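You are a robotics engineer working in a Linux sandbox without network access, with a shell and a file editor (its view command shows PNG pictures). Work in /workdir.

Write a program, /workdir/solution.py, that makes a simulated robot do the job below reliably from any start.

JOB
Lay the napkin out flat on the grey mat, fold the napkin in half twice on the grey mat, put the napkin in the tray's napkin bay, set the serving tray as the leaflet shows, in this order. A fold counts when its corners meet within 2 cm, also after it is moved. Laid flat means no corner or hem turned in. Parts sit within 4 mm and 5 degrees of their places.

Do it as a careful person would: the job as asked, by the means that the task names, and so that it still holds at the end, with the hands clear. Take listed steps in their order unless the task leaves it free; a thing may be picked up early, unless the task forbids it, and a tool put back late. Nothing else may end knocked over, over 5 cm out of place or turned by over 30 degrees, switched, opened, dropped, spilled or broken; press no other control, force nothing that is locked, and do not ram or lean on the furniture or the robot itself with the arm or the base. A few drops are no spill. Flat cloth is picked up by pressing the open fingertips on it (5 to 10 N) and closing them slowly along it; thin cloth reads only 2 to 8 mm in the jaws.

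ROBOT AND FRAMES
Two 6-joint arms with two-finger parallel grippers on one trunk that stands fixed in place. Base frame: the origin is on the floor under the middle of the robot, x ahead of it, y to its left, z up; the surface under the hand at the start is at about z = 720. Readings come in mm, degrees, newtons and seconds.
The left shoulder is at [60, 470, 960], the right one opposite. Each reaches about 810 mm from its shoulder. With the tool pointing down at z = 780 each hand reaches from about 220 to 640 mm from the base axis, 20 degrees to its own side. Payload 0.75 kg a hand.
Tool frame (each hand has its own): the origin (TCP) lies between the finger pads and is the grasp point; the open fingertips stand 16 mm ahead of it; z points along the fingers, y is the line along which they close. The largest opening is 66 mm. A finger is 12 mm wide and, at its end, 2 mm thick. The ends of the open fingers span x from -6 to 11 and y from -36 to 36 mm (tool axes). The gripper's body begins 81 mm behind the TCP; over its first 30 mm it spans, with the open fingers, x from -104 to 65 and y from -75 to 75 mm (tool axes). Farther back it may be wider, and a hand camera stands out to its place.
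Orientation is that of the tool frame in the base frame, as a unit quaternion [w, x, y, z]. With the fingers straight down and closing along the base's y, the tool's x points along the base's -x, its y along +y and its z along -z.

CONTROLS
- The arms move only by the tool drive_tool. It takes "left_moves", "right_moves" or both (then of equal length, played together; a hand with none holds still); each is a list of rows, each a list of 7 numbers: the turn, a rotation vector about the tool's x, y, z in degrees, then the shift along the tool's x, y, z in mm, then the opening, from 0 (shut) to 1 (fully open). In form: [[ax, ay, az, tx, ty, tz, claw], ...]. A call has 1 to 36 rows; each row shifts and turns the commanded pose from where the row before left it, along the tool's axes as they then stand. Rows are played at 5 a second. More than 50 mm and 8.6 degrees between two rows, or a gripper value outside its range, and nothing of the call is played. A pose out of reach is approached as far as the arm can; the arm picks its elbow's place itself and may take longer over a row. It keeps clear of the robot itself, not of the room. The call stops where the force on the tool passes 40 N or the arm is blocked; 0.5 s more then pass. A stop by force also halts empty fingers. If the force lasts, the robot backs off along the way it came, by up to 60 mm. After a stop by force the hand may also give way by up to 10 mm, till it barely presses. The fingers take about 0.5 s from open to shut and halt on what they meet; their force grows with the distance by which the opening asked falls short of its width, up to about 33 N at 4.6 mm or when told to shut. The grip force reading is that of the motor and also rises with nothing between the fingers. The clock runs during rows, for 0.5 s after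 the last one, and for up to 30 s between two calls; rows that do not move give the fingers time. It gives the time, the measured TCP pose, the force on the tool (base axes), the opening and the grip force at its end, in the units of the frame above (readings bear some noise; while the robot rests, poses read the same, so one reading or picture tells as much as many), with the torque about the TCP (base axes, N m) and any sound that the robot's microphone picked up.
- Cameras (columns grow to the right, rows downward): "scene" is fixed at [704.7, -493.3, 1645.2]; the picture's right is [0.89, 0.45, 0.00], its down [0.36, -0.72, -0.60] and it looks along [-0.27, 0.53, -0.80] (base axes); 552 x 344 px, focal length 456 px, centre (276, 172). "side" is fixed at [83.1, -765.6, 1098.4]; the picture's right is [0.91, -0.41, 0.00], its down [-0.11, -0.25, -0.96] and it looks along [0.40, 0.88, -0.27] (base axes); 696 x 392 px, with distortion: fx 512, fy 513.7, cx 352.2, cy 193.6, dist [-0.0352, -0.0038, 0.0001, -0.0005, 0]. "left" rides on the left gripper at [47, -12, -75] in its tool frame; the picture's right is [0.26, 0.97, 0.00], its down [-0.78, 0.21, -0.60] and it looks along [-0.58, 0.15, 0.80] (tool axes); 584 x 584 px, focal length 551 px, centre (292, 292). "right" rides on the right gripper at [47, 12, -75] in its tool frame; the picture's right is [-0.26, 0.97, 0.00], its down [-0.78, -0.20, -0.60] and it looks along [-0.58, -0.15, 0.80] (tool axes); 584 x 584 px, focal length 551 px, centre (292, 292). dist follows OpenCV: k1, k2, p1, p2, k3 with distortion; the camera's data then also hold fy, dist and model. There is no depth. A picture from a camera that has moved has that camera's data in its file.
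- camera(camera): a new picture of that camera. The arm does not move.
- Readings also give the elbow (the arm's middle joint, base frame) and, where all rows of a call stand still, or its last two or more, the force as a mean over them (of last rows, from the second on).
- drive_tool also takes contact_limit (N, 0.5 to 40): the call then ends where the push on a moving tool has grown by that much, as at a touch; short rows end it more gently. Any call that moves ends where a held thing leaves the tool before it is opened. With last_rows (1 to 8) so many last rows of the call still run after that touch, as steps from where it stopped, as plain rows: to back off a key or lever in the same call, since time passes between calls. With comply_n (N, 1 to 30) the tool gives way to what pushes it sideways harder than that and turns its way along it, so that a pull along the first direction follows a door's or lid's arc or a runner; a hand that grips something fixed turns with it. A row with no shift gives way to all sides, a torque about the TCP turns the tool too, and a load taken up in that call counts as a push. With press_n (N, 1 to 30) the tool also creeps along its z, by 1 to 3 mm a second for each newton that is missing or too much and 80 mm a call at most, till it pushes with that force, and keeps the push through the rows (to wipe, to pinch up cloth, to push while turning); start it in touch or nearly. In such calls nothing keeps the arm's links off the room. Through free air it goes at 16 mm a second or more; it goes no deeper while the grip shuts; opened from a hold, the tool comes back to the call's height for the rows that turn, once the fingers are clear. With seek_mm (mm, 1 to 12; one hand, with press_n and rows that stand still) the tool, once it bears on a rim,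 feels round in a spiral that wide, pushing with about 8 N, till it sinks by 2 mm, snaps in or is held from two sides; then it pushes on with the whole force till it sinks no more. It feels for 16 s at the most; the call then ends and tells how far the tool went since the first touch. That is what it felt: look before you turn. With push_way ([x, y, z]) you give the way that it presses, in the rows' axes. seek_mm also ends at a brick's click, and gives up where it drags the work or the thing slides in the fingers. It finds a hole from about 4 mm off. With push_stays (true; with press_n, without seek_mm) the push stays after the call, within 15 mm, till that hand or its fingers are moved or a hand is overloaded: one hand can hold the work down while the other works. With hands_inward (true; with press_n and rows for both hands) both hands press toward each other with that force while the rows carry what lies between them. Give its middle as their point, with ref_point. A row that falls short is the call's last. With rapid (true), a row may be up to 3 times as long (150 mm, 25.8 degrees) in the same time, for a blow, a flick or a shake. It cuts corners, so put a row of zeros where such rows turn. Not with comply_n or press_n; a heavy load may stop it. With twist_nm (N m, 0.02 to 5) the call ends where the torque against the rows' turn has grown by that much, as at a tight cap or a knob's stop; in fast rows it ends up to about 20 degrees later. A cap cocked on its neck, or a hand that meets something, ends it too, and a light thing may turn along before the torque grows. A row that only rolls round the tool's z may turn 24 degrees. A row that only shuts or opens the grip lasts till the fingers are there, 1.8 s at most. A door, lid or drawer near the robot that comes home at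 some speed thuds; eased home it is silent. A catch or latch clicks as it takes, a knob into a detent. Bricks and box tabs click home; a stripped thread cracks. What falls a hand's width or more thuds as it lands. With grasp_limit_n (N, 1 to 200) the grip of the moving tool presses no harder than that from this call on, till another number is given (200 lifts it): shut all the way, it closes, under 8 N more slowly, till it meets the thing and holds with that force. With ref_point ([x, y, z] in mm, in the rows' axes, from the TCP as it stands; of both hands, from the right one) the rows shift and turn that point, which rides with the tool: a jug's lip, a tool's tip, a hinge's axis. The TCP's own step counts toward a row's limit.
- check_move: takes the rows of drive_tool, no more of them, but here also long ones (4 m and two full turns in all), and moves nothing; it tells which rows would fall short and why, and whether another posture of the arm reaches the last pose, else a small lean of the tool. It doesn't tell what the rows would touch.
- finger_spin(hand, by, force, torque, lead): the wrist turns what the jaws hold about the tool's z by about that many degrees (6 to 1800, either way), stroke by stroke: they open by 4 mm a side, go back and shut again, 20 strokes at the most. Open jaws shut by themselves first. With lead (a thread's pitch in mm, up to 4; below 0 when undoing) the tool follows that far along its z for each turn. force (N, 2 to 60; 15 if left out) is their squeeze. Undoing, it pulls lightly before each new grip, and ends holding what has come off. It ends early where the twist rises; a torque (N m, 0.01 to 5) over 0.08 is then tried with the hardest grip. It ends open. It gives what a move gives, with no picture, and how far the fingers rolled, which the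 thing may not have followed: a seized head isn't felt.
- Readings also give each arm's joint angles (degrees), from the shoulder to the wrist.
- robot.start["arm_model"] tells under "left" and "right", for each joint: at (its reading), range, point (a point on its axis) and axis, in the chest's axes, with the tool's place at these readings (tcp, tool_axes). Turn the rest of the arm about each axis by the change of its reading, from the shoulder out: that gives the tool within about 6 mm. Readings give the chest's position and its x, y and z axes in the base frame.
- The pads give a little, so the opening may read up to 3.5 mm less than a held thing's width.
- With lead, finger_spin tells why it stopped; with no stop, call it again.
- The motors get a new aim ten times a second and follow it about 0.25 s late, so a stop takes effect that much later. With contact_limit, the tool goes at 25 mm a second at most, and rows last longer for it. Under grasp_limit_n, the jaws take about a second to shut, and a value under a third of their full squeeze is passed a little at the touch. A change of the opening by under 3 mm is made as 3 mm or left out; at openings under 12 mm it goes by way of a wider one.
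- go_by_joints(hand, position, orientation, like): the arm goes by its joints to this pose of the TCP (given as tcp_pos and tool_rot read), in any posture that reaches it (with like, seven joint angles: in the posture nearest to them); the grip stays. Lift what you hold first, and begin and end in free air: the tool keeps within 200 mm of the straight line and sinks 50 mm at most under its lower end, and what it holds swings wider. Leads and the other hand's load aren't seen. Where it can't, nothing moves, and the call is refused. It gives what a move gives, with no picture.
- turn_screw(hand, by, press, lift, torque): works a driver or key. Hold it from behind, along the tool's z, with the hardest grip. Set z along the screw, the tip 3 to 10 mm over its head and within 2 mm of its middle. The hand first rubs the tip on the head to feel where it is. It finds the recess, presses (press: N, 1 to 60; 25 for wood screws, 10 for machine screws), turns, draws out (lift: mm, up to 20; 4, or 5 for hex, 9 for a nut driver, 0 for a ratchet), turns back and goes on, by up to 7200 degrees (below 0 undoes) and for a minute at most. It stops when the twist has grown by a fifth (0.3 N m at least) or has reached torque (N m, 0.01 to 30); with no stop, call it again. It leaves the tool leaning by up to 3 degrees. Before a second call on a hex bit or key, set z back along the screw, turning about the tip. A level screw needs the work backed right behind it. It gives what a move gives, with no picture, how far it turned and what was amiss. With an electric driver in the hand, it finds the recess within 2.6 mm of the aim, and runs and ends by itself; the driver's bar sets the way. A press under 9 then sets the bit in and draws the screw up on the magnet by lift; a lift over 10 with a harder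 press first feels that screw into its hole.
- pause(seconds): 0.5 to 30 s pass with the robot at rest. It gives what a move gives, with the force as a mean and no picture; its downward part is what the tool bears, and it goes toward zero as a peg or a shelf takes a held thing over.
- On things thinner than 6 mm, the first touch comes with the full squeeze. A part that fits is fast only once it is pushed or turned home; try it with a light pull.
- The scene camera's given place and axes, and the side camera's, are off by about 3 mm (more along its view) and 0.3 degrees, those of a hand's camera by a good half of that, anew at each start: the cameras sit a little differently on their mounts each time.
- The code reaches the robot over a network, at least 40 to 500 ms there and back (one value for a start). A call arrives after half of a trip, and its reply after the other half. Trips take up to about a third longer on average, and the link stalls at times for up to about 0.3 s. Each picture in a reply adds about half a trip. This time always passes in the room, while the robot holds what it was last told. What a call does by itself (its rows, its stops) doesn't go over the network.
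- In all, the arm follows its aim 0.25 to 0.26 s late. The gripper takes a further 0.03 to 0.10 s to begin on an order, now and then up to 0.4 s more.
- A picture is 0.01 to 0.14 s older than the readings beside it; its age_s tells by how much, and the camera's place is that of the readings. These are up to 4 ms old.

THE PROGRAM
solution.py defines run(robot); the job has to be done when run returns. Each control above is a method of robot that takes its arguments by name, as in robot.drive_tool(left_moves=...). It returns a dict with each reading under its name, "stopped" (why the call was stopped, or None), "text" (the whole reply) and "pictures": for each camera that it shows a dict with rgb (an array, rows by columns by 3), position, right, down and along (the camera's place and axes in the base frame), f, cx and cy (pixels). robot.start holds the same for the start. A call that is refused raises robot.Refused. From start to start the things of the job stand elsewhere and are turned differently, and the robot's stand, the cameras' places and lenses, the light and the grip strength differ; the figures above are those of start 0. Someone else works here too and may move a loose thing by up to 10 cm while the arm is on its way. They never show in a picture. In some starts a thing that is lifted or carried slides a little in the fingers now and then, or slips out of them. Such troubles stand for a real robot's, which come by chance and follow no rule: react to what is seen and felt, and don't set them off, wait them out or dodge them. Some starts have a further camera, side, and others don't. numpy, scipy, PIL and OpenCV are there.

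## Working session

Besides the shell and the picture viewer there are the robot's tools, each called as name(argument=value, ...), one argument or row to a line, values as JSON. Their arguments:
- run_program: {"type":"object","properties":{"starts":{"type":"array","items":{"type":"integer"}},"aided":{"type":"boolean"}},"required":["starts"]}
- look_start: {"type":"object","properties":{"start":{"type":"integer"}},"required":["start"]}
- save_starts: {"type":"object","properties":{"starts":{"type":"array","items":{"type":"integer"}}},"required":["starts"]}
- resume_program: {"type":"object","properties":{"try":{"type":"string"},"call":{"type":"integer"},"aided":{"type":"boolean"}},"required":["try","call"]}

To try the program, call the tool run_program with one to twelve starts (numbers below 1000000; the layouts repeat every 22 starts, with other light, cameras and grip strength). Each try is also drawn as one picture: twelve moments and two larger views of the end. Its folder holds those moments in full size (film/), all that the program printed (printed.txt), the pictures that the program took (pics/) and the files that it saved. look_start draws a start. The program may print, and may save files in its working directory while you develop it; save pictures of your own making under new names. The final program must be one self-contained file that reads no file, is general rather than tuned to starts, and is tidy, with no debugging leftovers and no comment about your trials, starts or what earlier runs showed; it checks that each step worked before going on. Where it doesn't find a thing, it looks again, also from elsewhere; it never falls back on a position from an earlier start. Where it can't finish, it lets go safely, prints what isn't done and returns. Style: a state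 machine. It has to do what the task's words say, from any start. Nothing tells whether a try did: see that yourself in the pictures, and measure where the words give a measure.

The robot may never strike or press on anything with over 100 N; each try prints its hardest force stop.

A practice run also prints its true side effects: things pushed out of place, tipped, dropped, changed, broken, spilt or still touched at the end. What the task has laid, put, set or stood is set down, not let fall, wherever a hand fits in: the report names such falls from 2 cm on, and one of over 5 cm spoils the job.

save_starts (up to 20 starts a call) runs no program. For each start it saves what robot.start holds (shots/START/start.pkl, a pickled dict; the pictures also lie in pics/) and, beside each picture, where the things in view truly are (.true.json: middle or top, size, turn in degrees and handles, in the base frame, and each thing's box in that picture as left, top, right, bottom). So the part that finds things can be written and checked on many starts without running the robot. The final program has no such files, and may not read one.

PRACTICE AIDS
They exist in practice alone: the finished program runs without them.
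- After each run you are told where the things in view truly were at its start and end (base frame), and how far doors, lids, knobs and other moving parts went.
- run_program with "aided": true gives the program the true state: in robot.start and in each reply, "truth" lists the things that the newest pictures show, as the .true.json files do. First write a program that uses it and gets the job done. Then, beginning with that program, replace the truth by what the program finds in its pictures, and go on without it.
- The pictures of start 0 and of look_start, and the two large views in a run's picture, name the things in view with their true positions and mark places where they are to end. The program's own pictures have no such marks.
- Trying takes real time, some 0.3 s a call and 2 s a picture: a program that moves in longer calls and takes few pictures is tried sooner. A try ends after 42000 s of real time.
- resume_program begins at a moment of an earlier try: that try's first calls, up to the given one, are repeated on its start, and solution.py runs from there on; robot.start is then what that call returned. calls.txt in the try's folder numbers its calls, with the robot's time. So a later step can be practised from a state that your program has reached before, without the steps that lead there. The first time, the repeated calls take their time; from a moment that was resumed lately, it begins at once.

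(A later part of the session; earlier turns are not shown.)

```bash
cd /workdir && cat src/g_parts.py
```

```text
# --------------------------------------------------------- setting the tray

WELLS_X, WELL_DEPTH = 125.0, 14.0
ABOVE_ALL = TABLE + 175


class Part:
    """A vessel that goes into the well at that y of the tray, or a cap that goes onto a vessel."""

    def __init__(self, name, colour, shape, height, grip, plug, seat):
        self.name, self.colour, self.shape, self.height, self.seat = name, colour, shape, height, seat
        self.grip, self.width = grip        # the height at which it is held, and its width there
        self.plug, self.depth = plug        # radius and length of what goes into the seat
        self.foot, self.tried, self.seated = None, False, False

    @property
    def is_cap(self):
        return isinstance(self.seat, Part)

    def is_in(self, arm):
        return arm.opening == 0 and abs(arm.width + 1.5 - self.width) < 4

    def held_at(self, foot, R):
        """The TCP that holds it, standing at foot, close to the fingertips."""
        return foot + self.grip * UP - R[:, 2] * (TIP - 6)


def all_parts():
    """The parts in the leaflet's order: the vessels, then what closes them."""
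    pots = [Part(name + " pot", colour, POT, 46, (33, 44), (22, WELL_DEPTH), y)
            for name, colour, y in (("salt", "blue", 32.2), ("oregano", "green", -32.2), ("pepper", "black", -96.6))]
    cruet = Part("oil cruet", "yellow", CRUET, 95, (50, 44), (22, WELL_DEPTH), 96.6)
    lids = [Part(pot.colour + " lid", pot.colour, LID, 25, (23, 14), (16, 7.5), pot) for pot in pots]
    return [*pots, cruet, *lids, Part("yellow stopper", "yellow", STOPPER, 26, (22.5, 22.6), (6, 11.5), cruet)]


def hand_points(opening):
    """Points on the outside of the hand, in tool axes."""
    fingers = [(x * (8 + 0.15 * back), y * (opening / 2 + thick), TIP - back) for back in (0, 15, 35, 55, 75)
               for x in (-1, 1) for y in (-1, 1) for thick in (0, min(2 + 0.4 * back, 75 - opening / 2))]
    body = [(x, y * half, z) for x, half in ((-104, 28), (-75, 28), (-45, 75), (-5, 75), (35, 75), (65, 42))
            for y in np.linspace(-1, 1, 7) for z in (-81, -111)]
    return np.array(fingers + body)


class TraySteps:
    """The states that set the tray. Each returns the next one."""

    def room(self, points, part, beyond=None):
        """How far points keep from the table, the tray, the other parts and the leaflet, which may stand just beyond x."""
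        points = points.reshape(-1, 3)
        heights = points[:, 2] - TABLE
        gaps = [heights, np.maximum(-self.tray.margin(points), heights - 20), np.maximum(-self.bay.margin(points), heights - 28)]
        if beyond is not None:
            gaps.append(max(beyond + 44, 600) + 0.25 * heights - points[:, 0])
        for other in self.parts:
            if other is not part and other.foot is not None:
                radii = np.where(points[:, 2] > other.foot[2] + 76, 12, other.shape.radius)
                gaps.append(np.maximum(norm((points - other.foot)[:, :2]) - radii, points[:, 2] - other.foot[2] - other.height))
        return np.min(gaps)

    def nearest_arm(self, spot):
        return min(self.body.arms, key=lambda arm: norm(spot - arm.shoulder))

    def park(self, arm):
        stop = arm.aim((300, 440 * arm.side, 1060), 20, opening=JAW)
        if norm(arm.place - stop[0]) > 40:
            self.travel(arm, stop)

    def travel(self, arm, stop):
        """Take the empty hand over everything to a stop."""
        p, R, _ = stop
        above = [(at(arm.place, ABOVE_ALL), None, None)] if arm.place[2] < ABOVE_ALL - 15 else []
        if p[2] < ABOVE_ALL - 15:
            above.append((at(p, ABOVE_ALL), arm.nearest_attitude(at(p, ABOVE_ALL), *arm.stance(p, R)), stop[2]))
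        self.body.go(arm, *above, stop, speed=230)

    def look_closely(self, arm, spot):
        out = heading(arm.azimuth(spot))
        for distance, slant in ((distance, slant) for distance in (175, 240, 320) for slant in range(33, 66, 4)):
            stop = arm.sighting(spot + distance * (turn(np.cross(out, UP) * slant) @ UP), spot, bearing(out))
            if stop and self.room(stop[0] + hand_points(JAW) @ stop[1].T, None, spot[0]) > 12:
                self.park(self.body.other(arm))
                self.travel(arm, stop)
                _D.tag = 'inspect!'  #D
                return self.body.view(arm)
        raise Trouble(f"the {arm.name} camera cannot look at {np.round(spot)}")

    def see_tray(self):
        """Find the tray anew; the parts that sit in it have gone along with it."""
        views, before = [], self.tray
        for arm in self.body.arms:
            self.park(self.body.other(arm))
            for x in (-60, 60):
                self.travel(arm, arm.overlooking(before.place(x, 0), 520))
                _D.tag = 'tray!'  #D
                views.append(self.body.view(arm))
        self.tray = find_tray(views)
        log('   tray', self.tray.middle - before.middle, self.tray.yaw - before.yaw)  #D
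        for part in self.parts:
            if part.seated:
                part.foot = self.tray.place(*before.own(part.foot), part.foot[2])

    def find_parts(self):
        """Look over the table beside the tray for the parts that are not in it yet."""
        self.see_tray()
        for part in self.parts:
            if part.tried and not part.seated and (not part.is_cap or part.seat.seated):
                self.verify(part)
        right, views, edge = self.right, [], self.tray.middle[1] - 135
        spots = [(320, -60), (540, -40), (560, -160), (420, -220), (320, -160), (430, 20), (480, -300), (400, 300), (280, 80), (540, 150)]
        self.park(self.left)
        for count, (x, y) in enumerate(spots, 1):
            self.travel(right, right.overlooking(np.array([x, edge + y, TABLE]), 450))
            _D.tag = 'parts!'  #D
            views.append(self.body.view(right))
            if count in (5, 7, 10):
                missing = self.place_parts(views, (TABLE, TRAY_TOP, BAY_FLOOR + 6) if count == 10 else (TABLE,))
                if not missing:
                    return "choose_way"
        raise Trouble(f"the {missing[0].name} is not seen standing anywhere")

    def place_parts(self, views, levels):
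        """Give each loose part its place by the views; returns those that they do not show."""
        loose = [part for part in self.parts if not part.seated]
        taken = [part.foot for part in self.parts if part.seated]

        def allowed(points, level):
            on = self.tray.margin(points) < -8 if level == TABLE else self.tray.margin(points) > 0
            return np.all([on] + [norm((points - foot)[..., :2]) > 31 for foot in taken], 0)

        for part in sorted(loose, key=lambda part: (CRUET, LID, POT, STOPPER).index(part.shape)):
            found = [(*part.shape.agree(views, foot), score) for level in levels
                     for score, foot in find_standing(views, part.colour, part.shape, level, allowed) if score > 0.3]
            foot, share, _ = max(found, key=lambda option: option[1] + option[2], default=(None, 0, 0))
            log('   found', part.name, [f'{f[1]:.2f}/{f[2]:.2f}' for f in found], off(part, foot))  #D
            part.foot = foot if share > 0.6 else None
            taken += [foot] if share > 0.6 else []
        return [part for part in loose if part.foot is None]

    def home(self, part):
        """Where its foot is when it sits in its place."""
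        if part.is_cap:
            return part.seat.foot + (part.seat.height - part.depth) * UP
        return self.tray.place(WELLS_X, part.seat, TRAY_TOP - part.depth)

    def stances(self, arm, part, foot):
        """For each lean at which the hand can be at the part standing at foot: the cost and roll of its best way."""
        found, hand = {}, hand_points(min(part.width + 18, JAW) if foot[2] < TABLE + 4 else part.width + 9)
        for lean in range(-35, 56, 5) if norm((foot - arm.shoulder)[:2]) < 775 else ():
            for roll in sorted(range(-160, 161, 20), key=abs):
                if lean in found and found[lean][0] < 0.15 * abs(roll):
                    break
                R = facing(arm.azimuth(foot) + roll, lean)
                p = part.held_at(foot, R)
                if arm.reaches(p, R, 1.3) and arm.reaches(p - R[:, 2] * 55, R) and arm.reaches(p - 8 * UP, R, 0.3):
                    room = self.room(np.array([p + hand @ R.T - R[:, 2] * back for back in (0, 28, 55)]), part, foot[0])
                    cost = 0.15 * abs(roll) + 2 * max(0, 12 - room)
                    if room > 1 and (lean not in found or cost < found[lean][0]):
                        found[lean] = cost, roll
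        return found

    def carrying(self, arm, part, goal, lean, rolls):
        """Feet and tool axes that carry the part upright, and as low as is safe, to above a goal; or None."""
        shares = np.linspace(0, 1, 3 + int(max(abs(rolls[1] - rolls[0]) / 20, norm(goal - part.foot) / 40)))
        hand, base = hand_points(part.width), Shape.circle(part.shape.radius, 0)[::4]
        for rise in (36, 46, 64, 86, 112, 135):
            feet = np.array([part.foot + (goal - part.foot) * share for share in shares])
            feet[:, 2] = np.maximum(TABLE + rise, np.interp(shares, (0, 0.5, 1), (part.foot[2] + 28, TABLE, goal[2] + part.depth + 20)))
            way = [(foot, facing(arm.azimuth(foot) + rolls[0] + (rolls[1] - rolls[0]) * share, lean)) for foot, share in zip(feet, shares)]
            if all(arm.reaches(part.held_at(foot, R), R) and self.room(foot + base, part) > 13
                   and self.room(part.held_at(foot, R) + hand @ R.T, part) > 13 for foot, R in way):
                return way
        return None

    def best_move(self, part, goal):
        """The arm and the way for it to carry the part to a goal, or None."""
        options = []
        for arm in self.body.arms:
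            first = self.stances(arm, part, part.foot)
            last = self.stances(arm, part, goal) if first else {}
            options += [(first[lean][0] + last[lean][0] + 0.4 * abs(lean - 15), arm, lean, (first[lean][1], last[lean][1]))
                        for lean in first if lean in last]
        for cost, arm, lean, rolls in sorted(options, key=lambda option: option[0]):
            way = self.carrying(arm, part, goal, lean, rolls)
            if way:
                _D.move = ('   move', part.name, arm.name, 'lean', lean, 'rolls', rolls, 'cost', round(cost), 'rise', round(way[1][0][2] - TABLE), 'to', goal)  #D
                return arm, way
        return None

    def choose_way(self):
        """Plan the next part's move: into its place, or first to a free spot from where a hand can take it there."""
        part = self.part = next((part for part in self.parts if not part.seated), None)
        if not part:
            return "check_tray"
        foot, home = part.foot, self.home(part)
        self.goal, self.move = home, norm((foot - home)[:2]) > 40 and self.best_move(part, home)
        if self.move:
            return "aim_at_seat"
        setter = self.nearest_arm(home)
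        spots = np.array([[x, self.tray.middle[1] + y, TABLE] for x in range(270, 520, 30) for y in range(-330, 331, 15)])
        spots = [spot for spot in spots if self.room(spot + UP * 15 + Shape.circle(44, 0), part) > 14]
        spots.sort(key=lambda spot: max(norm(spot - setter.shoulder), 560) + max(norm(spot - self.right.shoulder), 600) + 0.15 * norm(spot - foot))
        for spot in spots[:40:2]:
            part.foot = spot
            onward = self.best_move(part, home)
            part.foot = foot
            self.goal, self.move = spot, onward and self.best_move(part, spot)
            if self.move:
                return "take_part"
        raise Trouble(f"no hand can bring the {part.name} to its place")

    def aim_at_seat(self):
        """Measure the well or the vessel that the part goes into, with the hand that will set it."""
        part, arm = self.part, self.move[0]
        shape, foot = (part.seat.shape, part.seat.foot) if part.is_cap else (WELL, self.goal)
        found, share = shape.fit(self.look_closely(arm, foot + shape.height * UP), foot, 16)
        log('   seat', arm.name, found - foot, round(share, 2))  #D
        if share < 0.7 or abs(found[2] - foot[2]) > 7:
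            if part.is_cap:
                part.seat.seated = False
            raise Trouble(f"the place for the {part.name} is not where it was")
        self.goal = self.goal + found - foot
        return "take_part"

    def take_part(self):
        body, part, (arm, way) = self.body, self.part, self.move
        R, opening = way[0][1], min(part.width + 18, JAW)
        log(*getattr(_D, 'move', ''))  #D
        self.park(body.other(arm))
        self.travel(arm, (part.held_at(part.foot, R) - R[:, 2] * 55, R, JAW))
        _D.tag = 'part!'  #D
        foot, share = part.shape.fit(body.view(arm), part.foot, 16)
        log('   part', foot - part.foot, round(share, 2), off(part, foot))  #D
        if share < 0.65 or abs(foot[2] - part.foot[2]) > 8:
            raise Trouble(f"the {part.name} is not where it was")
        part.foot, p = foot, part.held_at(foot, R)
        body.go(arm, (p - R[:, 2] * 32, R, opening), speed=90)
        for backs in ((26, 20, 14), (9, 4, 0)):
            body.trace(arm, [(p - R[:, 2] * back, R) for back in backs])
        body.grip(arm, part.width + 6)
        body.grip(arm, 0, 2)
        p, R = arm.pose
        self.in_hand, self.upright = (foot - p) @ R * [1, 0, 1], UP @ R
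        log('   grasp w', arm.width, 'in hand', (part.foot - p) @ R, 'want', (part.foot - part.held_at(part.foot, R)) @ R)  #D
        _D.tag = 'held!'; body.view(arm)  #D
        if not part.is_in(arm):
            self.release()
            raise Trouble(f"the fingers did not get the {part.name}")
        return "carry_part"

    def carry_part(self):
        """Carry the part to above its goal, and see there how it sits in the fingers."""
        body, part, (arm, way) = self.body, self.part, self.move
        feet = [at(arm.place + arm.pose[1] @ self.in_hand, way[0][0][2])] + [foot for foot, _ in way[1:-1]] + [at(self.goal, way[-1][0][2])]
        axes = [turn_between(R @ self.upright, UP) @ R for _, R in way]
        body.go(arm, *[(foot - R @ self.in_hand, R, None) for foot, R in zip(feet, axes)], speed=130)
        if not part.is_in(arm):
            raise Trouble(f"the {part.name} slipped from the hand")
        p, R = arm.pose
        _D.tag = 'carried!'  #D
        foot, share = part.shape.fit(body.view(arm), p + R @ self.in_hand, 8)
        log('   carried fit', (foot - p) @ R - self.in_hand, round(share, 2), 'true', off(part, foot), _D.truth.get(part.name, {}).get('tilt'), 'w', arm.width)  #D
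        if share > 0.62:
            self.in_hand = (foot - p) @ R
        return "seat_part" if norm((self.goal - self.home(part))[:2]) < 25 else "stand_part"

    def entering(self, R, tilt, aside):
        """Poses that dip the lowest edge of the tilted part into its seat, slide it to the wall and right it there."""
        part, poses = self.part, []
        low = -unit(np.cross(R[:, 1], UP))
        dip, slide = part.plug * np.sin(np.radians(tilt)), tilt * part.plug / 55
        keys = np.array([(tilt, -slide, 0), (tilt, -slide, 1.5 * dip), (tilt, 0.9 * slide, 2 * dip),
                         (0, 0.7 * slide, 2.6 * dip), (0, 0.4 * slide, part.depth if tilt else 6)])
        for angle, shift, sunk in np.concatenate([np.linspace(a, b, 5)[1:] for a, b in zip(keys, keys[1:])][-4 if tilt else -1:]):
            tilted = turn(R[:, 1] * -angle)
            edge = self.goal + aside + (part.depth - sunk) * UP + low * (part.plug + shift)
            poses.append((edge - tilted @ (low * part.plug + R @ self.in_hand), tilted @ R))
        return poses

    def release(self):
        body, arm = self.body, self.move[0]
        body.grip(arm, min(self.part.width + 9, JAW), 2)
        body.go(arm, (arm.place - arm.pose[1][:, 2] * 55, arm.pose[1], None), speed=100)

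    def seat_part(self):
        """Lower the part into its seat, push it home and let go."""
        body, part, (arm, way) = self.body, self.part, self.move
        R, step = turn_between(way[-1][1] @ self.upright, UP) @ way[-1][1], 2.5 if part.is_cap else 4.0
        part.tried = True
        for aside in ((0, 0), (0, 0), (1, 0), (-1, 0), (0, 1), (0, -1)):
            body.lower(arm, self.entering(R, 0 if part.is_cap else 10, step * np.array([*aside, 0])))
            body.push(arm, (4,))
            above = (arm.place + arm.pose[1] @ self.in_hand - self.goal)[2]
            log('      above', round(above, 1))  #D
            if not part.is_in(arm):
                raise Trouble(f"the {part.name} slipped from the hand")
            if above < (part.depth - 2.5 if part.is_cap else 6):
                body.push(arm, (10, 17, 25) if part.is_cap else (8,))
                self.release()
                return "check_part"
            body.go(arm, (arm.place + 20 * UP, arm.pose[1], None), speed=80)
        raise Trouble(f"the {part.name} does not go into its place")

    def stand_part(self):
        """Stand the part on the table."""
        body, part, (arm, way) = self.body, self.part, self.move
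        R = turn_between(way[-1][1] @ self.upright, UP) @ way[-1][1]
        body.lower(arm, [(self.goal + rise * UP - R @ self.in_hand, R) for rise in (2, 0, -2)])
        body.push(arm, (3, 5))
        part.foot = at(arm.place + arm.pose[1] @ self.in_hand, self.goal[2])
        self.release()
        return "choose_way"

    def put_back(self):
        """Take the part that would not go in back to where it stood."""
        arm, way = self.move
        self.goal, self.move = self.part.foot, (arm, way[::-1])
        self.carry_part()
        self.stand_part()
        return "find_parts"

    def verify(self, part, leeway=5.2):
        """Look whether the part stands upright at its place, and note if it is down in it."""
        home = self.home(part)
        view = self.look_closely(self.nearest_arm(home), home + part.height * UP)
        foot, share = part.shape.fit(view, home, 14)
        proud = foot[2] - home[2] - 3
        if part.is_cap:
            below = foot - (part.seat.height - part.depth) * UP
            proud = (below - part.seat.shape.label.best(view, below - np.outer(np.arange(-3, 12, 0.5), UP), 0.9)[0])[2]
        log('   verify', part.name, foot - home, 'proud', round(proud, 1), round(share, 2), seat_error(part))  #D
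        there = share > 0.65 and norm((foot - home)[:2]) < 16
        part.seated = there and proud < leeway
        part.foot = at(foot, home[2] + (0 if part.seated else proud)) if there else None
        return there

    def check_part(self):
        part = self.part
        if self.verify(part, 3.2 if part.is_cap else 5) and part.is_cap and not part.seated:
            return "press_cap"
        if not part.seated:
            raise Trouble(f"the {part.name} does not sit in its place")
        return "choose_way"

    def press_cap(self):
        """Press a cap that stands proud down with the shut fingers."""
        body, part, (arm, way) = self.body, self.part, self.move
        R = way[-1][1]
        p = part.foot + part.height * UP - R[:, 2] * (TIP - 2)
        self.park(body.other(arm))
        self.travel(arm, (p + 30 * UP, R, 4))
        body.lower(arm, [(p + rise * UP, R) for rise in (3, 0)])
        body.push(arm, (6, 14, 22, 29))
        body.go(arm, (arm.place + 40 * UP, R, None), speed=100)
        self.verify(part)
        if not part.seated:
            raise Trouble(f"the {part.name} does not go down")
        return "choose_way"

    def check_tray(self):
        """Look once more at every cap, which shows that its vessel is in place too."""
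        for cap in (part for part in self.parts if part.is_cap):
            self.verify(cap)
            if not cap.seated:
                raise Trouble(f"the {cap.name} is no longer in its place")
        for arm in self.body.arms:
            self.park(arm)
        return None
```

```bash
cd /workdir && cat src/h_job.py src/e_part_sight.py; cat mk.sh dev/main.py dev/toss.py
```

```text
# ------------------------------------------------------------------ the job

# For each pair of survey pictures and each hand: place, lean and yaw.
SURVEY = [(((300, 330, 1080), -10, -30), ((230, -280, 1050), -5, 10)),
          (((250, 170, 1060), 0, 10), ((330, -330, 1020), -15, 60)),
          (((430, 330, 980), -15, -95), ((260, -170, 940), 5, -20)),
          (((330, 110, 940), 15, -40), ((470, -330, 960), 0, 110)),
          (((300, 420, 1150), -15, -5), ((300, -40, 1030), 5, 20)),
          (((480, 380, 1200), -25, 100), ((380, -60, 930), 25, 70)),
          (((400, 30, 960), 20, 0), ((300, -400, 1000), 0, 30)),
          (((480, 120, 1000), 10, -130), ((380, -330, 900), 15, 40))]

# Where the job goes on after a trouble in each state.
FALLBACK = dict(survey="survey", lift_napkin="lift_napkin", pass_tip="take_hem", take_hem="take_hem",
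                lay_double="take_hem", take_neighbour="lift_napkin", lay_flat="take_hem", spread="lift_napkin",
                hand_over_hem="spread", pinch_hem="spread", fold_first="spread", settle_strip="lift_napkin", turn_strip="lift_napkin",
                fold_second="lift_napkin", check_square="lift_napkin", stow="check_square",
                find_parts="find_parts", choose_way="find_parts", aim_at_seat="find_parts", take_part="find_parts",
                carry_part="put_back", seat_part="put_back", stand_part="find_parts", put_back="find_parts",
                check_part="find_parts", press_cap="find_parts", check_tray="find_parts")


class Job(NapkinSteps, TraySteps):
    """The state machine."""

    def __init__(self, body):
        self.body, self.left, self.right = body, body.left, body.right
        self.tray = self.mat = self.napkin_place = None
        self.napkin_yaw = 0.0
        self.troubles, self.fallback = 0, "survey"
        self.missed, self.wanted = np.zeros(3), None
        self.parts = all_parts()

    @property
    def bay(self):
        return Frame(self.tray.place(-40, 0), self.tray.yaw, (232, 250))

    def survey(self):
        """Look at the table from many sides, calibrate the arms by it and find the tray and the mat."""
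        body, views = self.body, []
        for left, right in SURVEY:
            body.go_both([self.left.aim(*left, JAW)], [self.right.aim(*right, JAW)], speed=240)
            views += [body.view(arm) for arm in body.arms]
        miss, rays = calibrate(body.arms, views)
        if miss > 0.6 or min(rays) < 100:
            raise Trouble("the hands' pictures do not fit together")
        self.tray, self.mat = find_tray(views), find_mat(views)
        self.napkin_place = Lying(views, TABLE + 25).frame.middle
        return "lift_napkin"

    def free_hands(self, keeper=None):
        """Set down what the hands hold, but for the keeper, and raise them."""
        body = self.body
        for arm in body.arms:
            if arm is keeper:
                continue
            if arm.holds and not keeper:
                out = at(arm.place - arm.shoulder, 0)
                spot = arm.shoulder + unit(out) * min(norm(out), 730)
                if arm.place[2] > TABLE + 250:
                    spot = arm.within_reach(420, 700 if arm is self.right else 400)
                body.go(arm, (at(spot, min(arm.place[2], TABLE + 110)), None, None), speed=130)
            body.grip(arm, JAW, 2)
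            body.go(arm, arm.aim(at(arm.place + [0, 60 * arm.side, 0], max(arm.place[2], TABLE + 200)), 40))

    def recover(self):
        """Make ready for the state that follows a trouble."""
        holder = next((arm for arm in self.body.arms if arm.holds), None)
        if self.fallback == "put_back" and self.part.is_in(self.move[0]):
            return self.fallback
        if self.fallback in ("find_parts", "put_back"):
            for arm in self.body.arms:
                if arm.opening == 0:
                    self.body.grip(arm, min(arm.width + 14, JAW), 2)
            return "find_parts"
        if self.fallback == "take_hem" and holder:
            self.free_hands(holder)
            self.body.go(holder, holder.aim(at(holder.place, max(holder.place[2], TABLE + 300)), 70))
            return self.fallback
        self.free_hands()
        return "lift_napkin" if self.fallback == "take_hem" else self.fallback

    def run(self, state="survey"):
        while state and self.troubles <= O('troubles', 2):
            _D.state = state; _D.tag = ''; save_state(self, state); log(f'== {state} t={_D.now} real={time.time() - _D.t0:.0f}')  #D
            if state == O('until', None) and _D.calls > _D.begun: return  #D
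            try:
                state = getattr(self, state)()
            except Trouble as trouble:
                print(f"{state}: {trouble}")
                log('!!', state, trouble)  #D
                self.troubles += 1
                self.fallback, state = FALLBACK.get(state, self.fallback), "recover"


# ------------------------------------------------ seeing the parts and wells

class Shape:
    """An upright round thing of convex pieces, each a list of (radius, height).

    Rims are circles that show whole from above; bands show only at the front.
    """

    def __init__(self, *pieces, rims=(), bands=()):
        self.pieces, self.rims, self.bands = pieces, rims, bands
        self.profile = np.concatenate(pieces or [bands]).astype(float)
        self.radius, self.height = self.profile.max(0)

    @property
    def label(self):
        return Shape(bands=self.bands)

    @staticmethod
    def circle(radius, height, first=0.0, last=360.0):
        return np.array([heading(angle) * radius + height * UP for angle in np.linspace(first, last, 40)])

    def edges(self, view, foot):
        """Points on the edges that a view shows of it, and the way across them in the picture."""
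        curves, hulls, front = [], [], bearing(view.eye - foot)
        for piece in self.pieces:
            rings = np.concatenate([self.circle(*point) for point in piece])
            hull = cv2.convexHull(view.project(foot + rings).astype(np.float32), returnPoints=False).ravel()
            hull = rings[[*hull, hull[0]]]
            run = np.concatenate([[0], np.cumsum(norm(np.diff(hull, axis=0)))])
            curves.append(np.column_stack([np.interp(np.linspace(0, run[-1], 90), run, column) for column in hull.T]))
            hulls.append(view.project(foot + hull).astype(np.float32))
        shown = [cv2.pointPolygonTest(hulls[k - 1], pixel, True) < 2 for k, curve in enumerate(curves) for pixel in view.project(foot + curve)]
        curves += [self.circle(*rim) for rim in self.rims if foot[2] + rim[1] < view.eye[2] - 15]
        curves += [self.circle(*band, front - 70, front + 70)[::2] for band in self.bands]
        along = np.concatenate([np.gradient(view.project(foot + curve), axis=0) for curve in curves])
        shown += [True] * (len(along) - len(shown))
        return np.concatenate(curves)[shown], unit(along[shown, ::-1] * [1, -1])

    def best(self, view, feet, step):
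        """Of feet about a step apart, the one at which the view shows its edges best, and the share of them that shows."""
        middle, free = feet.mean(0), view.free()
        blur = max(1.0, 0.55 * step * view.focal[0] / norm(middle + self.height * UP - view.eye))
        smooth = cv2.GaussianBlur(np.log(view.rgb.astype(np.float32) + 25), (0, 0), blur)
        slopes = np.stack(np.gradient(smooth, axis=(1, 0)), -1) * blur * free[..., None, None]
        points, across = self.edges(view, middle)
        pixels = view.project(feet[:, None] + points).astype(np.float32)
        slope = [cv2.remap(slopes[..., axis].copy(), pixels, None, cv2.INTER_LINEAR) * across[:, axis, None] for axis in (0, 1)]
        strength = norm(slope[0] + slope[1])
        best = np.argmax((strength / (strength + 0.12)).sum(1))
        seen = sample(free, pixels[best], 0) > 0
        return feet[best], np.sum(strength[best] > 0.03) / max(seen.sum(), 0.5 * len(seen))

    def fit(self, view, foot, span=12.0, level=False):
        """Where it stands, up to span from foot, and the share of its edges that the view shows there."""
        for step, count, depths in ((2.0, int(span / 2), 0), (0.9, 3, 3), (0.35, 3, 3), (0.35, 1, 2))[:2 if level else 4]:
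            depths = 0 if level else depths
            shifts = np.mgrid[-count:count + 1, -count:count + 1, -depths:depths + 1].reshape(3, -1).T
            ray = unit(foot + self.profile[:, 1].mean() * UP - view.eye)
            foot, share = self.best(view, foot + step * shifts @ np.array([[1, 0, 0], [0, 1, 0], 2.5 * ray]), step)
        return foot, share

    def agree(self, views, foot):
        """Where the nearest views that have all of it in sight put it on the table, and how much of it they show."""
        bounds = foot + np.concatenate([self.circle(radius + 4, height) for radius, height in self.profile])
        views = [view for view in views if sample(view.free(), view.project(bounds), 0).mean() > 0.9]
        fits = [self.fit(view, foot, 6 + 0.18 * self.height, level=True) for view in sorted(views, key=lambda view: norm(view.eye - foot))[:2]]
        feet, shares = zip(*fits or [(foot, 0)])
        return np.mean(feet, 0), np.mean(shares) - 0.03 * norm(feet[0] - feet[-1]) - 0.1 * (len(fits) < 2)


POT = Shape([(21, 0), (22, 2), (22, 46)], rims=[(22, 46), (17.8, 46)], bands=[(22, 37), (22, 17)])
CRUET = Shape([(21, 0), (22, 2), (22, 58), (12, 76)], [(12, 72), (12, 95)], rims=[(12, 95), (8, 95)], bands=[(22, 40), (22, 16)])
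LID = Shape([(21.8, 7.2), (21.8, 9), (20.5, 10.3)])
STOPPER = Shape([(11.3, 11.7), (11.3, 22.5), (9, 25.5)])
WELL = Shape([(23.6, 14)])
SECTIONS = {POT: (44, 15, 22), CRUET: (52, 0, 21), LID: (11, 0, 21), STOPPER: (20, 0, 11)}  # height and radii of solid colour


def likeness(view, colour):
    """How much each pixel looks that colour, from 0 to 1."""
    rgb = balanced(view)
    r, g, b = np.moveaxis(rgb / (rgb.sum(-1, keepdims=True) + 20), -1, 0)
    if colour == "black":
        light = rgb.mean(-1) / np.percentile(rgb.mean(-1), 80)
        return np.clip((0.62 - light) / 0.2, 0, 1) * np.clip((0.14 - np.ptp([r, g, b], axis=0)) / 0.06, 0, 1)
    tint = dict(yellow=(np.minimum(g, r) - b - 0.08) / 0.12, blue=(b - g - 0.04) / 0.09, green=(g - np.maximum(r, b) - 0.02) / 0.08)
    return np.clip(tint[colour], 0, 1)


def find_standing(views, colour, shape, level, allowed):
    """The best places, among the allowed ones, for a thing of that colour and shape to stand on that level."""
    height, inner, outer = SECTIONS[shape]
    points = plan(level + height)
    shown = np.array([view.shows(likeness(view, colour), points) for view in views])
    evidence = np.nansum(shown, 0) / (np.isfinite(shown).sum(0) + 0.3)
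    radii = norm(np.moveaxis(np.mgrid[-18:19, -18:19], 0, -1)) * CELL
    inside, around = (radii >= inner) & (radii <= outer), (radii > outer + 3) & (radii < outer + 10)
    scores = cv2.filter2D(evidence, -1, inside / inside.sum() - 1.3 * around / around.sum())
    scores[~allowed(points, level)] = -1
    found = []
    for _ in range(3):
        cell = np.unravel_index(scores.argmax(), scores.shape)
        found.append((scores[cell], at(points[cell], level)))
        scores[norm(points - points[cell]) < 40] = -1
    return found
cd /workdir; F=""; for n in "$@"; do F="$F dev/$n.py"; done; cat src/[a-y]_*.py src/z_dev.py $F > solution.py; python3 -m py_compile solution.py
def order():
    """options of this run; resumed runs take theirs in turn from the queue"""
    plan = json.load(open('/workdir/plan.json')); opt = dict(plan.get('all', {}))
    if _D.first['time'] > 1:
        for n, o in enumerate(plan['queue']):
            if o['start'] != start_no(): continue
            try: os.mkdir(f'/workdir/var/{n}'); opt.update(o); break
            except FileExistsError: pass
        else: raise SystemError('no order')
    return opt
def O(key, default): return _D.opt.get(key, default)
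def run(robot):
    _D.first = dict(robot.start); _D.opt = order(); job = Job(dev_body(robot)); state = 'survey'
    if 'state' in _D.opt: state = load_state(job, _D.opt['state']); state = O('begin', state); job.troubles = 0
    _D.begun = _D.calls; log('options', _D.opt)
    try: job.run(state)
    except Exception: log(traceback.format_exc()); print(traceback.format_exc()[-600:])
    log(f'== end t={_D.now} real={time.time() - _D.t0:.0f}')
def toss(self):
    """dev: put the heap on the mat, then set the tray"""
    b, left = self.body, self.left
    spot = at(self.mat.place(-40, 60), TABLE + 330)
    b.go(left, left.aim(spot, 20), left.aim(at(spot + [0, 60, 0], TABLE + 100), 0)); b.grip(left, JAW, 2)
    b.go(left, left.aim(at(left.place, TABLE + 300), 10))
    return 'find_parts'
Job.take_hem = toss
```

```bash
cd /workdir && cat src/f_cloth.py
```

```text
# ------------------------------------------------------ handling the napkin

CLOTH = TABLE + 1       # where the fingertips meet flat cloth


class NapkinSteps:
    """The states that take the napkin from a heap to the tray's bay. Each returns the next one."""

    def look_down(self, spot, height=500.0, level=CLOTH, beyond=-np.inf, wide=False):
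        """See the lying napkin from above: all of it that lies to the left of beyond."""
        arm, spot, views = self.left, at(spot, TABLE), []
        spots = [spot + heading(arm.azimuth(spot) + side) * 100 for side in (-90, 90)] if wide else [spot]
        while len(views) < len(spots):
            self.body.go(arm, arm.overlooking(spots[len(views)], height), speed=230)
            _D.tag = 'down'  #D
            views.append(self.body.view(arm))
            if len(views) == len(spots):
                napkin = Lying(views, level)
                hidden = napkin.hidden[napkin.hidden[:, 1] > beyond]
                if len(hidden) > 4 and len(views) < 6:
                    spots.append(at(hidden[np.argmax(norm(hidden[:, None] - spots).min(1))], TABLE))
        self.napkin_place = napkin.frame.middle
        nap('   seen', False); log('   views', len(views), 'share', round(napkin.share, 2), 'size', napkin.frame.size, 'yaw', round(napkin.frame.yaw, 1), 'at', napkin.frame.middle[:2])  #D
        return napkin

    def look_round(self, arm, grip, level, distance):
        """See the lower end of the hanging napkin from three sides."""
        target = at(grip, level)
        stops = {angle: arm.sighting(target - heading(arm.azimuth(target) + angle) * distance, target)
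                 for angle in range(-80, 81, 5)}
        stops = {angle: stop for angle, stop in stops.items() if stop and (90 if level > 1000 else 240) < stop[0][0] < 560}
        if not stops:
            raise Trouble("the hanging napkin cannot be looked at")
        least, most = min(stops) + 40, max(stops) - 40
        middle = np.clip(0, least, most) if least < most else (least + most) / 2
        views = []
        for angle in (middle - 40, middle, middle + 40):
            self.body.go(arm, stops[min(stops, key=lambda other: abs(other - angle))], speed=240)
            _D.tag = 'round!'  #D
            views.append(self.body.view(arm))
        hanging = Hanging(views, grip)
        nap('   hang', False); log('   grip', grip, 'tip', hanging.tip, hanging.sure)  #D
        return hanging

    def rest(self, arm):
        return arm.aim((260, 300 * arm.side, 1050), 30, opening=JAW)

    def lift_napkin(self):
        """Pinch the napkin where it sticks out farthest, which is at a corner or near one."""
        body, left = self.body, self.left
        body.go(self.right, self.rest(self.right), speed=230)
        napkin = self.look_down(self.napkin_place, 420, BAY_FLOOR + 3)
        spots, middle = napkin.points[napkin.depth(napkin.points) > 16], napkin.points.mean(0)
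        awkward = ((self.bay.margin(spots) < 32) & (self.tray.margin(spots) > -40) | (spots[:, 0] < 250)
                   | (norm((spots - left.shoulder)[:, :2]) > 660) | (norm(spots - self.missed) < 40))
        scores = (norm(spots - middle) if self.wanted is None else -norm(spots - self.wanted)) - 1000 * awkward
        spot = spots[scores.argmax()]
        if napkin.share > 0.6:
            # Held a little beside a corner, the napkin hangs with its side corners apart.
            spot = spots[np.argmax(scores - 1000 * (norm(spots - spot) < O('beside', 25)))]
        floor = BAY_FLOOR if self.bay.margin(spot) > 0 else TRAY_TOP if self.tray.margin(spot) > 0 else TABLE
        spot = self.missed = at(spot, floor + 1)
        body.pinch(left, spot, left.standing(spot, left.handy(spot, bearing(spot - middle))), 40, within=5)
        self.missed, self.wanted = np.zeros(3), None
        body.go(left, left.aim(at(spot, TABLE + 120), 15), left.aim(at(middle, TABLE + 450), 60))
        self.napkin_place = np.array([360.0, 100.0, TABLE])
        return "take_hem"

    def hands(self):
        """The hand that holds the napkin, and the other one."""
        for arm in self.body.arms:
            if arm.holds:
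                return arm, self.body.other(arm)
        raise Trouble("the napkin slipped from the hand")

    def pass_tip(self):
        """Let the napkin hang from one hand, and take its lowest tip, a corner, with the other."""
        body = self.body
        holder, taker = self.hands()
        side = holder.side
        high = np.array([320.0, 130.0 * side, 1400.0 if holder is self.left else 1560.0])
        body.move({holder: [holder.aim(high, 80)], taker: [self.rest(taker)]})
        hanging = self.look_round(taker, holder.place, 1100, 340)
        if not (1050 < hanging.tip[2] < 1150 and hanging.sure):
            body.go(holder, holder.aim(at(high, min(1570, high[2] + 1100 - hanging.tip[2])), 80))
            hanging = self.look_round(taker, holder.place, 1110, 340)
        spot = hanging.tip + np.clip(hanging.section(15)[0] - hanging.tip, -8, 15) * [0.7, 0.7, 1]
        half = hanging.section(27)[1]
        R = min((taker.nearest_attitude(spot - 25 * UP, 155, roll) for roll in (0, -30, 30, -55, 55)),
                key=lambda axes: max(abs(axes[:, 1] @ half), 12))
        log('   half', half, 'across', round(abs(R[:, 1] @ half)))  #D
        self.close_on(taker, spot - R[:, 2] * 3, R, R[:, 2] * 60 + 10 * UP)
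        length, low, high = holder.place[2] - taker.place[2], taker.place, np.array([340.0, 40.0 * side, 1410.0])
        body.move({holder: [holder.aim(low + length * np.array([0, 0.65 * side, 0.4]), 60),
                            holder.aim(high + length * np.array([0, 0.6 * side, -0.55]), 50)],
                   taker: [taker.aim(low + [0, -20 * side, 40], 110), taker.aim(high, 90)]})
        body.grip(holder, JAW)
        body.go(holder, holder.aim(holder.place + [-30, 100 * side, -60], 50))
        return "take_hem"

    def close_on(self, arm, grip, R, way):
        """Come along a way to hanging cloth and close on it."""
        lean, roll, side = arm.stance(grip, R)
        before = (grip - way, R if arm.reaches(grip - way, R) else arm.nearest_attitude(grip - way, lean, roll, side), JAW)
        self.body.go(arm, before)
        _D.tag = 'near!'; self.body.view(arm)  #D
        self.body.go(arm, (grip - unit(way) * 6, R, JAW), speed=120)
        self.body.settle(arm, grip, within=3)
        _D.tag = 'at!'; self.body.view(arm)  #D
        self.body.grip(arm, 0, 2)
        show(arm, '   closed')  #D
        if not arm.holds:
            self.body.go(arm, before)
            raise Trouble("the fingers missed the hanging napkin")

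    def take_hem(self):
        """With one corner in the left hand, take a hem close to the opposite corner, where it hangs singly."""
        left, right = self.left, self.right
        if self.hands()[0] is right:
            return "pass_tip"
        self.body.go(left, left.aim((340, 40, 1460), 90))
        try:
            hanging = self.look_round(right, left.place, 980, 290)
        except Trouble:
            return "pass_tip"
        if left.place[2] - hanging.tip[2] < 1.17 * NAPKIN:
            return "pass_tip"
        middle, half = hanging.section(48)
        options = []
        for hem in (middle + half, middle - half):
            for off in range(-40, 41, 10):
                for lean in (115, 100, 85, 70):
                    yaw = bearing(middle - hem) + off
                    R = facing(yaw, lean)
                    grip = hanging.tip + (hem - hanging.tip) * O('hem_r', 0.5) + R[:, 2] * 4
                    if right.reaches(grip, R) and right.reaches(grip - R[:, 2] * 70, R):
                        awkward = max(0, abs(wrap(yaw - right.azimuth(grip) - 10)) - 30)
                        options.append((abs(off) + 0.5 * (115 - lean) + 0.6 * awkward, grip, R))
        if not options:
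            raise Trouble("no hem of the hanging napkin is within reach")
        _, grip, R = min(options, key=lambda option: option[0])
        log('   section', middle, half, 'grip', grip, 'yaw', round(bearing(R[:, 2])))  #D
        self.close_on(right, grip, R, R[:, 2] * 70)
        return "lay_double"

    def lay_double(self):
        """Lay the napkin down doubled on a slant, which leaves a neighbour of the right hand's corner bare."""
        body, left, right = self.body, self.left, self.right
        chord = min(norm(left.place - right.place), 456)
        radius = 765 + np.clip(0.75 * (self.mat.middle[1] - 520), -120, 0)
        low = np.array([330.0, 20.0, 1020.0])
        lefts = [left.aim(low + (chord - 15) * unit([0.1, 0.4, 0.9]), 80),
                 left.aim(low + [0, 40, 10] + (chord - 15) * unit([0.2, 0.9, 0.5]), 50, -50)]
        rights = [right.rolled(low, 130, -80), right.rolled(low + [0, 40, 10], 110, -90)]
        for azimuth, height, slack in ((72, 315, 0), (68.5, 265, 0), (61, 140, 0), (57, 45, 36)):
            way = heading(azimuth)
            lefts.append(left.aim(at(right.shoulder + way * (radius + chord - slack), TABLE + height), 0, azimuth - 180))
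            rights.append(right.rolled(at(right.shoulder + way * radius, TABLE + max(height, 180)), 70, -90))
        body.go_both(lefts[:3], rights[:3], speed=170)
        body.wait(0.5)
        nap('hung')  #D
        body.go_both(lefts[3:], rights[3:], speed=130)
        if not left.holds or not right.holds:
            raise Trouble("the napkin slipped from a hand")
        self.bare_side = bearing(left.tips - right.tips) + 118
        body.grip(left, JAW, 2)
        body.go(left, left.aim(left.place + [0, 30, 120]))
        return "take_neighbour"

    def take_neighbour(self):
        body, left, right = self.body, self.left, self.right
        napkin = self.look_down(right.tips + heading(self.bare_side - 63) * 240, 400, beyond=np.inf)
        corner, hems, cut = napkin.corner(self.bare_side)
        held, free = sorted(hems, key=lambda hem: -hem @ unit(right.tips - corner))
        log('   corner', corner, 'cut', round(cut), 'apart', round(norm(corner - right.tips)), 'held', round(bearing(held)), round(bearing(right.tips - corner)))  #D
        spot = corner + free * 33 + held * 14
        if (cut > 26.5 or not 0.55 < norm(corner - right.tips) / NAPKIN < 1.1 or self.tray.margin(spot) > -32
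                or held @ unit(at(right.tips - corner, 0)) < 0.9):
            self.wanted = corner + heading(self.bare_side - 30) * 150
            raise Trouble("no neighbouring corner lies bare")
        try:
            body.pinch(left, spot, left.standing(spot, bearing(held)), 40, within=4)
        except Trouble:
            spot = spot + free * 8 + held * 6
            body.pinch(left, spot, left.standing(spot, bearing(held)), 50, within=4)
        body.go(left, left.aim(left.place + 80 * UP + 20 * held, 0, bearing(held)), speed=120)
        return "lay_flat"

    def lay_flat(self):
        """Hold the napkin up by two neighbouring corners and draw it down toward the robot."""
        body, left, right = self.body, self.left, self.right
        far = right.within_reach(min(620, self.mat.middle[0] + 130), 768) + 390 * UP
        near = right.within_reach(300, 690) + 80 * UP
        back = unit(at(far - near, 0))
        across = np.cross(UP, back)

        def pair(p, lean, roll, drop=0.0):
            return left.aim(p + across * 342 - drop * UP, 0, bearing(-across)), right.rolled(p, lean, roll)

        high = pair(far + 10 * UP, 70, -165)
        body.go_both([left.aim((520, 450, 1080), 0, -100), high[0]], [right.rolled((500, 120, 1100), 70, -130), high[1]], speed=170)
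        body.wait(1.5)
        nap('curtain')  #D
        body.go_both(*zip(pair(far - back * 30 - 8 * UP, 70, -165), pair(far - back * 190 - 165 * UP, 60, -160),
                          pair(near, 45, O('roll_e', -150), 25)), speed=150)
        nap('laid')  #D
        if not left.holds or not right.holds:
            raise Trouble("the napkin slipped from a hand")
        body.grip(right, 30, 2)
        body.go(right, (right.place - right.pose[1][:, 2] * 90, right.pose[1], None))
        body.smooth_out(left, back * 14)
        body.go(right, self.rest(right), speed=230)
        self.napkin_place = near + (back + across) * NAPKIN / 2
        return "spread"

    def clear_edge(self):
        """From this y on, the mat is clear of the tray."""
        return max(self.mat.corners[:, 1].min(), self.tray.corners[:, 1].max() + 10)

    def clearance(self, outline):
        """How far an outline keeps inside the mat and off the tray."""
        return np.minimum(self.mat.margin(outline), -self.tray.margin(outline)).min(-1)

    def pull(self, napkin, way, turned=0.0):
        """Slide the lying napkin that way by its leading edge; taken off its middle line, it turns as it trails."""
        way, middle = at(way, 0), napkin.points.mean(0)
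        spots = napkin.points[napkin.depth(napkin.points) > 30]
        far = np.maximum(*[norm((spots + end - self.left.shoulder)[:, :2]) for end in (0, way)])
        spots = spots[(self.tray.margin(spots) < -45) & (far < 640)]
        if not len(spots):
            raise Trouble("the napkin cannot be slid from where it lies")
        lead = heading(bearing(way) - turned)
        spot = spots[np.argmax((spots - middle) @ lead - 2 * norm(np.cross(spots - middle, lead)))]
        swing = (1 - np.exp(-norm(way) / 300)) * wrap(bearing(way) - bearing(spot - middle))
        goal = middle + way + turn(0, 0, swing) @ (spot - middle)
        log('   pull', spot, goal - spot, 'swing', round(swing))  #D
        self.body.slide(self.left, spot, goal, self.left.azimuth((spot + goal) / 2))
        self.napkin_place = napkin.frame.middle + way

    def centre_on_mat(self, napkin, size):
        """Slide the napkin, which should have that size, clear onto the mat and about square to it."""
        frame = napkin.frame
        outline = Frame((0, 0), 0.6 * frame.yaw, size).outline * [1, 1, 0]
        middles = np.array([self.mat.place(x, y) for x in range(-140, 100, 6) for y in range(-140, 140, 6)])
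        middles = middles[middles[:, 0] + outline[:, 0].min() > 235]
        scores = np.minimum(self.clearance(middles[:, None] + outline), 28) - middles[:, :2] @ [0.06, 0.03]
        self.pull(napkin, middles[scores.argmax()] - frame.middle, np.clip(-1.3 * frame.yaw, -25, 25))

    def spread(self):
        """Slide the napkin onto the mat, and away from any corner that lies tucked under."""
        tugs = 0
        for _ in range(10):
            napkin = self.look_down(self.napkin_place, wide=True)
            if napkin.share < 0.7:
                raise Trouble("the napkin does not lie open")
            if self.clearance(napkin.outline) < 6:
                self.centre_on_mat(napkin, (NAPKIN, NAPKIN))
                continue
            corners = napkin.corners()
            lacks = NAPKIN - norm(corners - np.roll(corners, 1, 0))
            cuts = np.array([napkin.corner(napkin.frame.yaw + angle)[2] for angle in (-135, -45, 45, 135)])
            log('   sides', NAPKIN - lacks, 'cuts', np.round(cuts))  #D
            if napkin.share > 0.94 and cuts.max() < 14 and lacks.max() < 12:
                self.flat = napkin
                return "hand_over_hem"
            tugs += 1
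            if tugs > 3:
                break
            worst = corners[np.argmax(cuts + np.maximum(lacks, np.roll(lacks, -1)).clip(0))]
            self.pull(napkin, unit(napkin.frame.middle - worst) * 80)
        raise Trouble("the napkin does not lie flat")

    def pinch_middle(self, spot, yaw, lean, opening, **options):
        """Pinch the napkin on its middle line, which runs between two stripes, along yaw and close by the spot."""
        body, left = self.body, self.left
        R = left.standing(spot, yaw, lean)
        body.go(left, (spot - R[:, 2] * TIP + 50 * UP, R, JAW), speed=180)
        _D.tag = 'line!'  #D
        line = stripe_border(body.view(left), spot + UP, heading(yaw + 90)) - UP
        log('   line off', round((line - spot) @ heading(yaw + 90), 1))  #D
        body.pinch(left, line + heading(yaw + 90) * O('bias', 0), R, opening, within=O('within', 1.5), **options)
        nap('pinched')  #D
        return line

    def hand_over_hem(self):
        """Pinch the middle of the right hem and give it, doubled, to the right hand."""
        body, left, right, corners = self.body, self.left, self.right, self.flat.corners()
        hem = corners[:2].mean(0)
        crease = self.crease = unit(corners[2:].mean(0) - hem)
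        yaw = bearing(crease)
        spot = self.pinch_middle(hem + crease * 14, yaw - 180, 15, 40)
        meeting = next(p for p in spot - np.outer(range(4, 500, 2), crease) if norm((p - right.shoulder)[:2]) < 766)
        raised, R = at(meeting, TABLE + 215), left.pose[1]
        grip, level, _ = right.pointing(raised - 22 * UP, yaw, 76)
        body.go_both([left.poised(at(spot, TABLE + 108), R), left.poised(at(spot, TABLE + 215), R),
                      left.poised(raised, facing(yaw - 180, 35))],
                     [(grip - level[:, 2] * gap, level, JAW) for gap in (170, 140, 100)], speed=110)
        body.settle(left, raised - left.pose[1][:, 2] * TIP, tries=1)
        nap('offered')  #D
        self.close_on(right, left.tips - 20 * UP - level[:, 2] * 3, level, level[:, 2] * 85)
        body.grip(left, 40, 2)
        body.go(left, (left.place + crease * 40 + 60 * UP, None, JAW))
        return "pinch_hem"

    def pinch_hem(self):
        """Pinch the middle of the left hem too."""
        right = self.right
        napkin = self.look_down(right.tips + self.crease * 250, beyond=right.tips[1] + 220)
        far, near = (napkin.corner(bearing(self.crease) + angle)[0] for angle in (-40, 40))
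        along, spot = unit(far - near), (far + near) / 2
        crease = np.cross(UP, along)
        log('   corners', far, near, round(norm(far - near)))  #D
        if abs(norm(far - near) - NAPKIN) > 80:
            raise Trouble("the left hem does not lie open")
        hem = napkin.outline[np.abs((napkin.outline - spot) @ along) < 18]
        self.pinch_middle(spot + crease * (np.percentile((hem - spot) @ crease, 85) - 16), bearing(crease), 0, 40)
        return "fold_first"

    def fold_first(self):
        """Lift the napkin by the line between the hands and draw it down taut, so that the halves lie on each other."""
        body, left, right = self.body, self.left, self.right
        far, near = right.within_reach(575, 762), right.within_reach(338, 712)
        way, span, rise = unit(near - far), NAPKIN - 51, O('rise1', 10)
        crease = np.cross(way, UP)
        R = turn(0, 0, wrap(bearing(crease) - bearing(left.pose[1][:, 1]) + 90, 180)) @ left.pose[1]

        def pair(share, height):
            grip = at(far + (near - far) * share, TABLE + height)
            lean = np.interp(height, (34, 56, 80), (50, 60, 72))
            ahead = span + TIP * np.sin(np.radians(lean))
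            return left.poised(grip + crease * ahead + rise * UP, R), right.pointing(grip, bearing(crease), lean)

        level = right.tips + unit(at(left.tips - right.tips, 0)) * span + rise * UP
        body.go(left, left.poised(level, left.pose[1]), speed=130)
        body.go_both([left.poised(at(level, TABLE + 205 + rise), left.pose[1]), pair(0.0, 205)[0]],
                     [right.pointing(at(right.place, TABLE + 205), bearing(self.crease), 72), pair(0.0, 205)[1]], speed=130)
        body.wait(1.0)
        nap('hang'); log('   span', round(norm(left.tips - right.tips)), round(span), left.force, right.force, left.width, right.width)  #D
        body.go_both(*zip(*[pair(*key) for key in ((0.05, 165), (0.25, 140), (0.55, 110), (0.8, 70), (1.0, 36))]), speed=100)
        nap('laid')  #D
        if not left.holds or not right.holds:
            raise Trouble("the napkin slipped from a hand")
        body.grip(right, 30, 2)
        body.go(right, (right.place - right.pose[1][:, 2] * 70 + 30 * UP, right.pose[1], None), speed=150)
        body.go(right, self.rest(right), speed=230)
        nap('free')  #D
        body.go(left, left.poised(at(left.tips + way * 20, TABLE + 16), left.pose[1]), speed=80)
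        body.let_go(left, way * 15)
        self.napkin_place, self.napkin_yaw = near + crease * NAPKIN / 2 - way * NAPKIN / 4, bearing(-way)
        return "settle_strip"

    def look_at_folded(self, size):
        """See the folded napkin, whose frame has its x axis pointing away from the last fold, and check its size."""
        napkin = self.look_down(self.napkin_place, 480, wide=size[1] > 300)
        frame = napkin.align(self.napkin_yaw)
        self.napkin_yaw = frame.yaw
        if np.abs(frame.size - size).max() > 40:
            raise Trouble("the fold is not straight")
        return napkin

    def settle_strip(self):
        """Slide the folded strip wholly onto the mat."""
        for _ in range(3):
            napkin = self.look_at_folded((NAPKIN / 2, NAPKIN))
            if self.clearance(napkin.outline) > 6:
                nap('strip', False)  #D
                return "turn_strip"
            self.centre_on_mat(napkin, napkin.frame.size + [80, 0])
        raise Trouble("the folded strip does not lie on the mat")

    def swing(self, frame, angle, goal):
        """Turn the folded napkin by drawing one end round: that end which brings it nearest to the goal."""
        options = []
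        for side in range(4):
            out, reach = heading(frame.yaw + 90 * side), frame.size[side % 2] / 2 - 34
            spot, lever = frame.middle + out * reach, reach + frame.size @ frame.size / 12 / reach
            for ahead in (0.3, 0.6, 1.0) if frame.size[side % 2] > 0.8 * frame.size.max() else ():
                pivot = spot - lever * (out - np.sign(angle) * ahead * np.cross(UP, out))
                end, middle = (pivot + turn(0, 0, angle) @ (p - pivot) for p in (spot, frame.middle))
                outline = Frame(middle, frame.yaw + angle, frame.size).outline
                worst = min(self.clearance(outline), 10) + sum(min(p[0] - 270, 640 - norm((p - self.left.shoulder)[:2]), 0) for p in (spot, end))
                options.append((norm(middle - goal) - 6 * worst - 30 * ahead, spot, end, middle))
        _, spot, end, self.napkin_place = min(options, key=lambda option: option[0])
        log('   swing', round(angle), spot, end, 'to', self.napkin_place)  #D
        self.body.slide(self.left, spot, end, self.left.azimuth((spot + end) / 2), angle)
        self.napkin_yaw = frame.yaw + angle

    def turn_strip(self):
        """Turn and slide the strip until it points at the tray, with room to be folded toward it."""
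        goal = np.array([max(self.mat.corners[:, 0].min() + 150, 420), self.clear_edge() + O('room', 335), TABLE])
        for _ in range(6):
            napkin = self.look_at_folded((NAPKIN / 2, NAPKIN))
            frame = napkin.frame
            log('   yaw', round(frame.yaw), 'goal', goal)  #D
            if abs(frame.yaw) > 12:
                self.swing(frame, -frame.yaw, goal)
            elif np.any(np.abs(frame.own(goal)) > (45, 20)):
                self.pull(napkin, goal - frame.middle)
            else:
                self.strip = napkin
                return "fold_second"
        raise Trouble("the strip cannot be turned")

    def fold_second(self):
        """Pinch the strip's middle and carry it over the near half, which turns over under the far one."""
        body, left, corners = self.body, self.left, self.strip.corners()
        way = unit(corners[:2].sum(0) - corners[2:].sum(0))
        yaw = bearing(way) + 90
        rel('start', way)  #D
        spot = self.pinch_middle(corners.mean(0) + heading(yaw) * O('off', 0), yaw, 0, JAW, newtons=12, ridge=26)
        rel('pinched', way)  #D
        keys = O('keys', ((0, 80, 0), (70, 140, 8), (130, 150, 18), (190, 130, 28), (245, 90, 38), (280, 45, 40), (300, 14, 40)))
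        stops = [left.poised(at(spot + way * run, TABLE + height), facing(yaw, 0, pitch)) for run, height, pitch in keys]
        body.go(left, *stops[:3], speed=O('speed', 100)); nap('top'); stops = stops[3:]  #D
        body.go(left, *stops, speed=O('speed', 100))
        nap('laid2')  #D
        if not left.holds:
            raise Trouble("the napkin slipped from the hand")
        body.let_go(left, way * 15)
        self.napkin_place, self.napkin_yaw = spot + way * (keys[-1][0] - 60), bearing(-way)
        return "check_square"

    def check_square(self):
        napkin = self.square = self.look_at_folded((NAPKIN / 2, NAPKIN / 2))
        nap('square', False); rel('end', -heading(self.napkin_yaw))  #D
        return None
```

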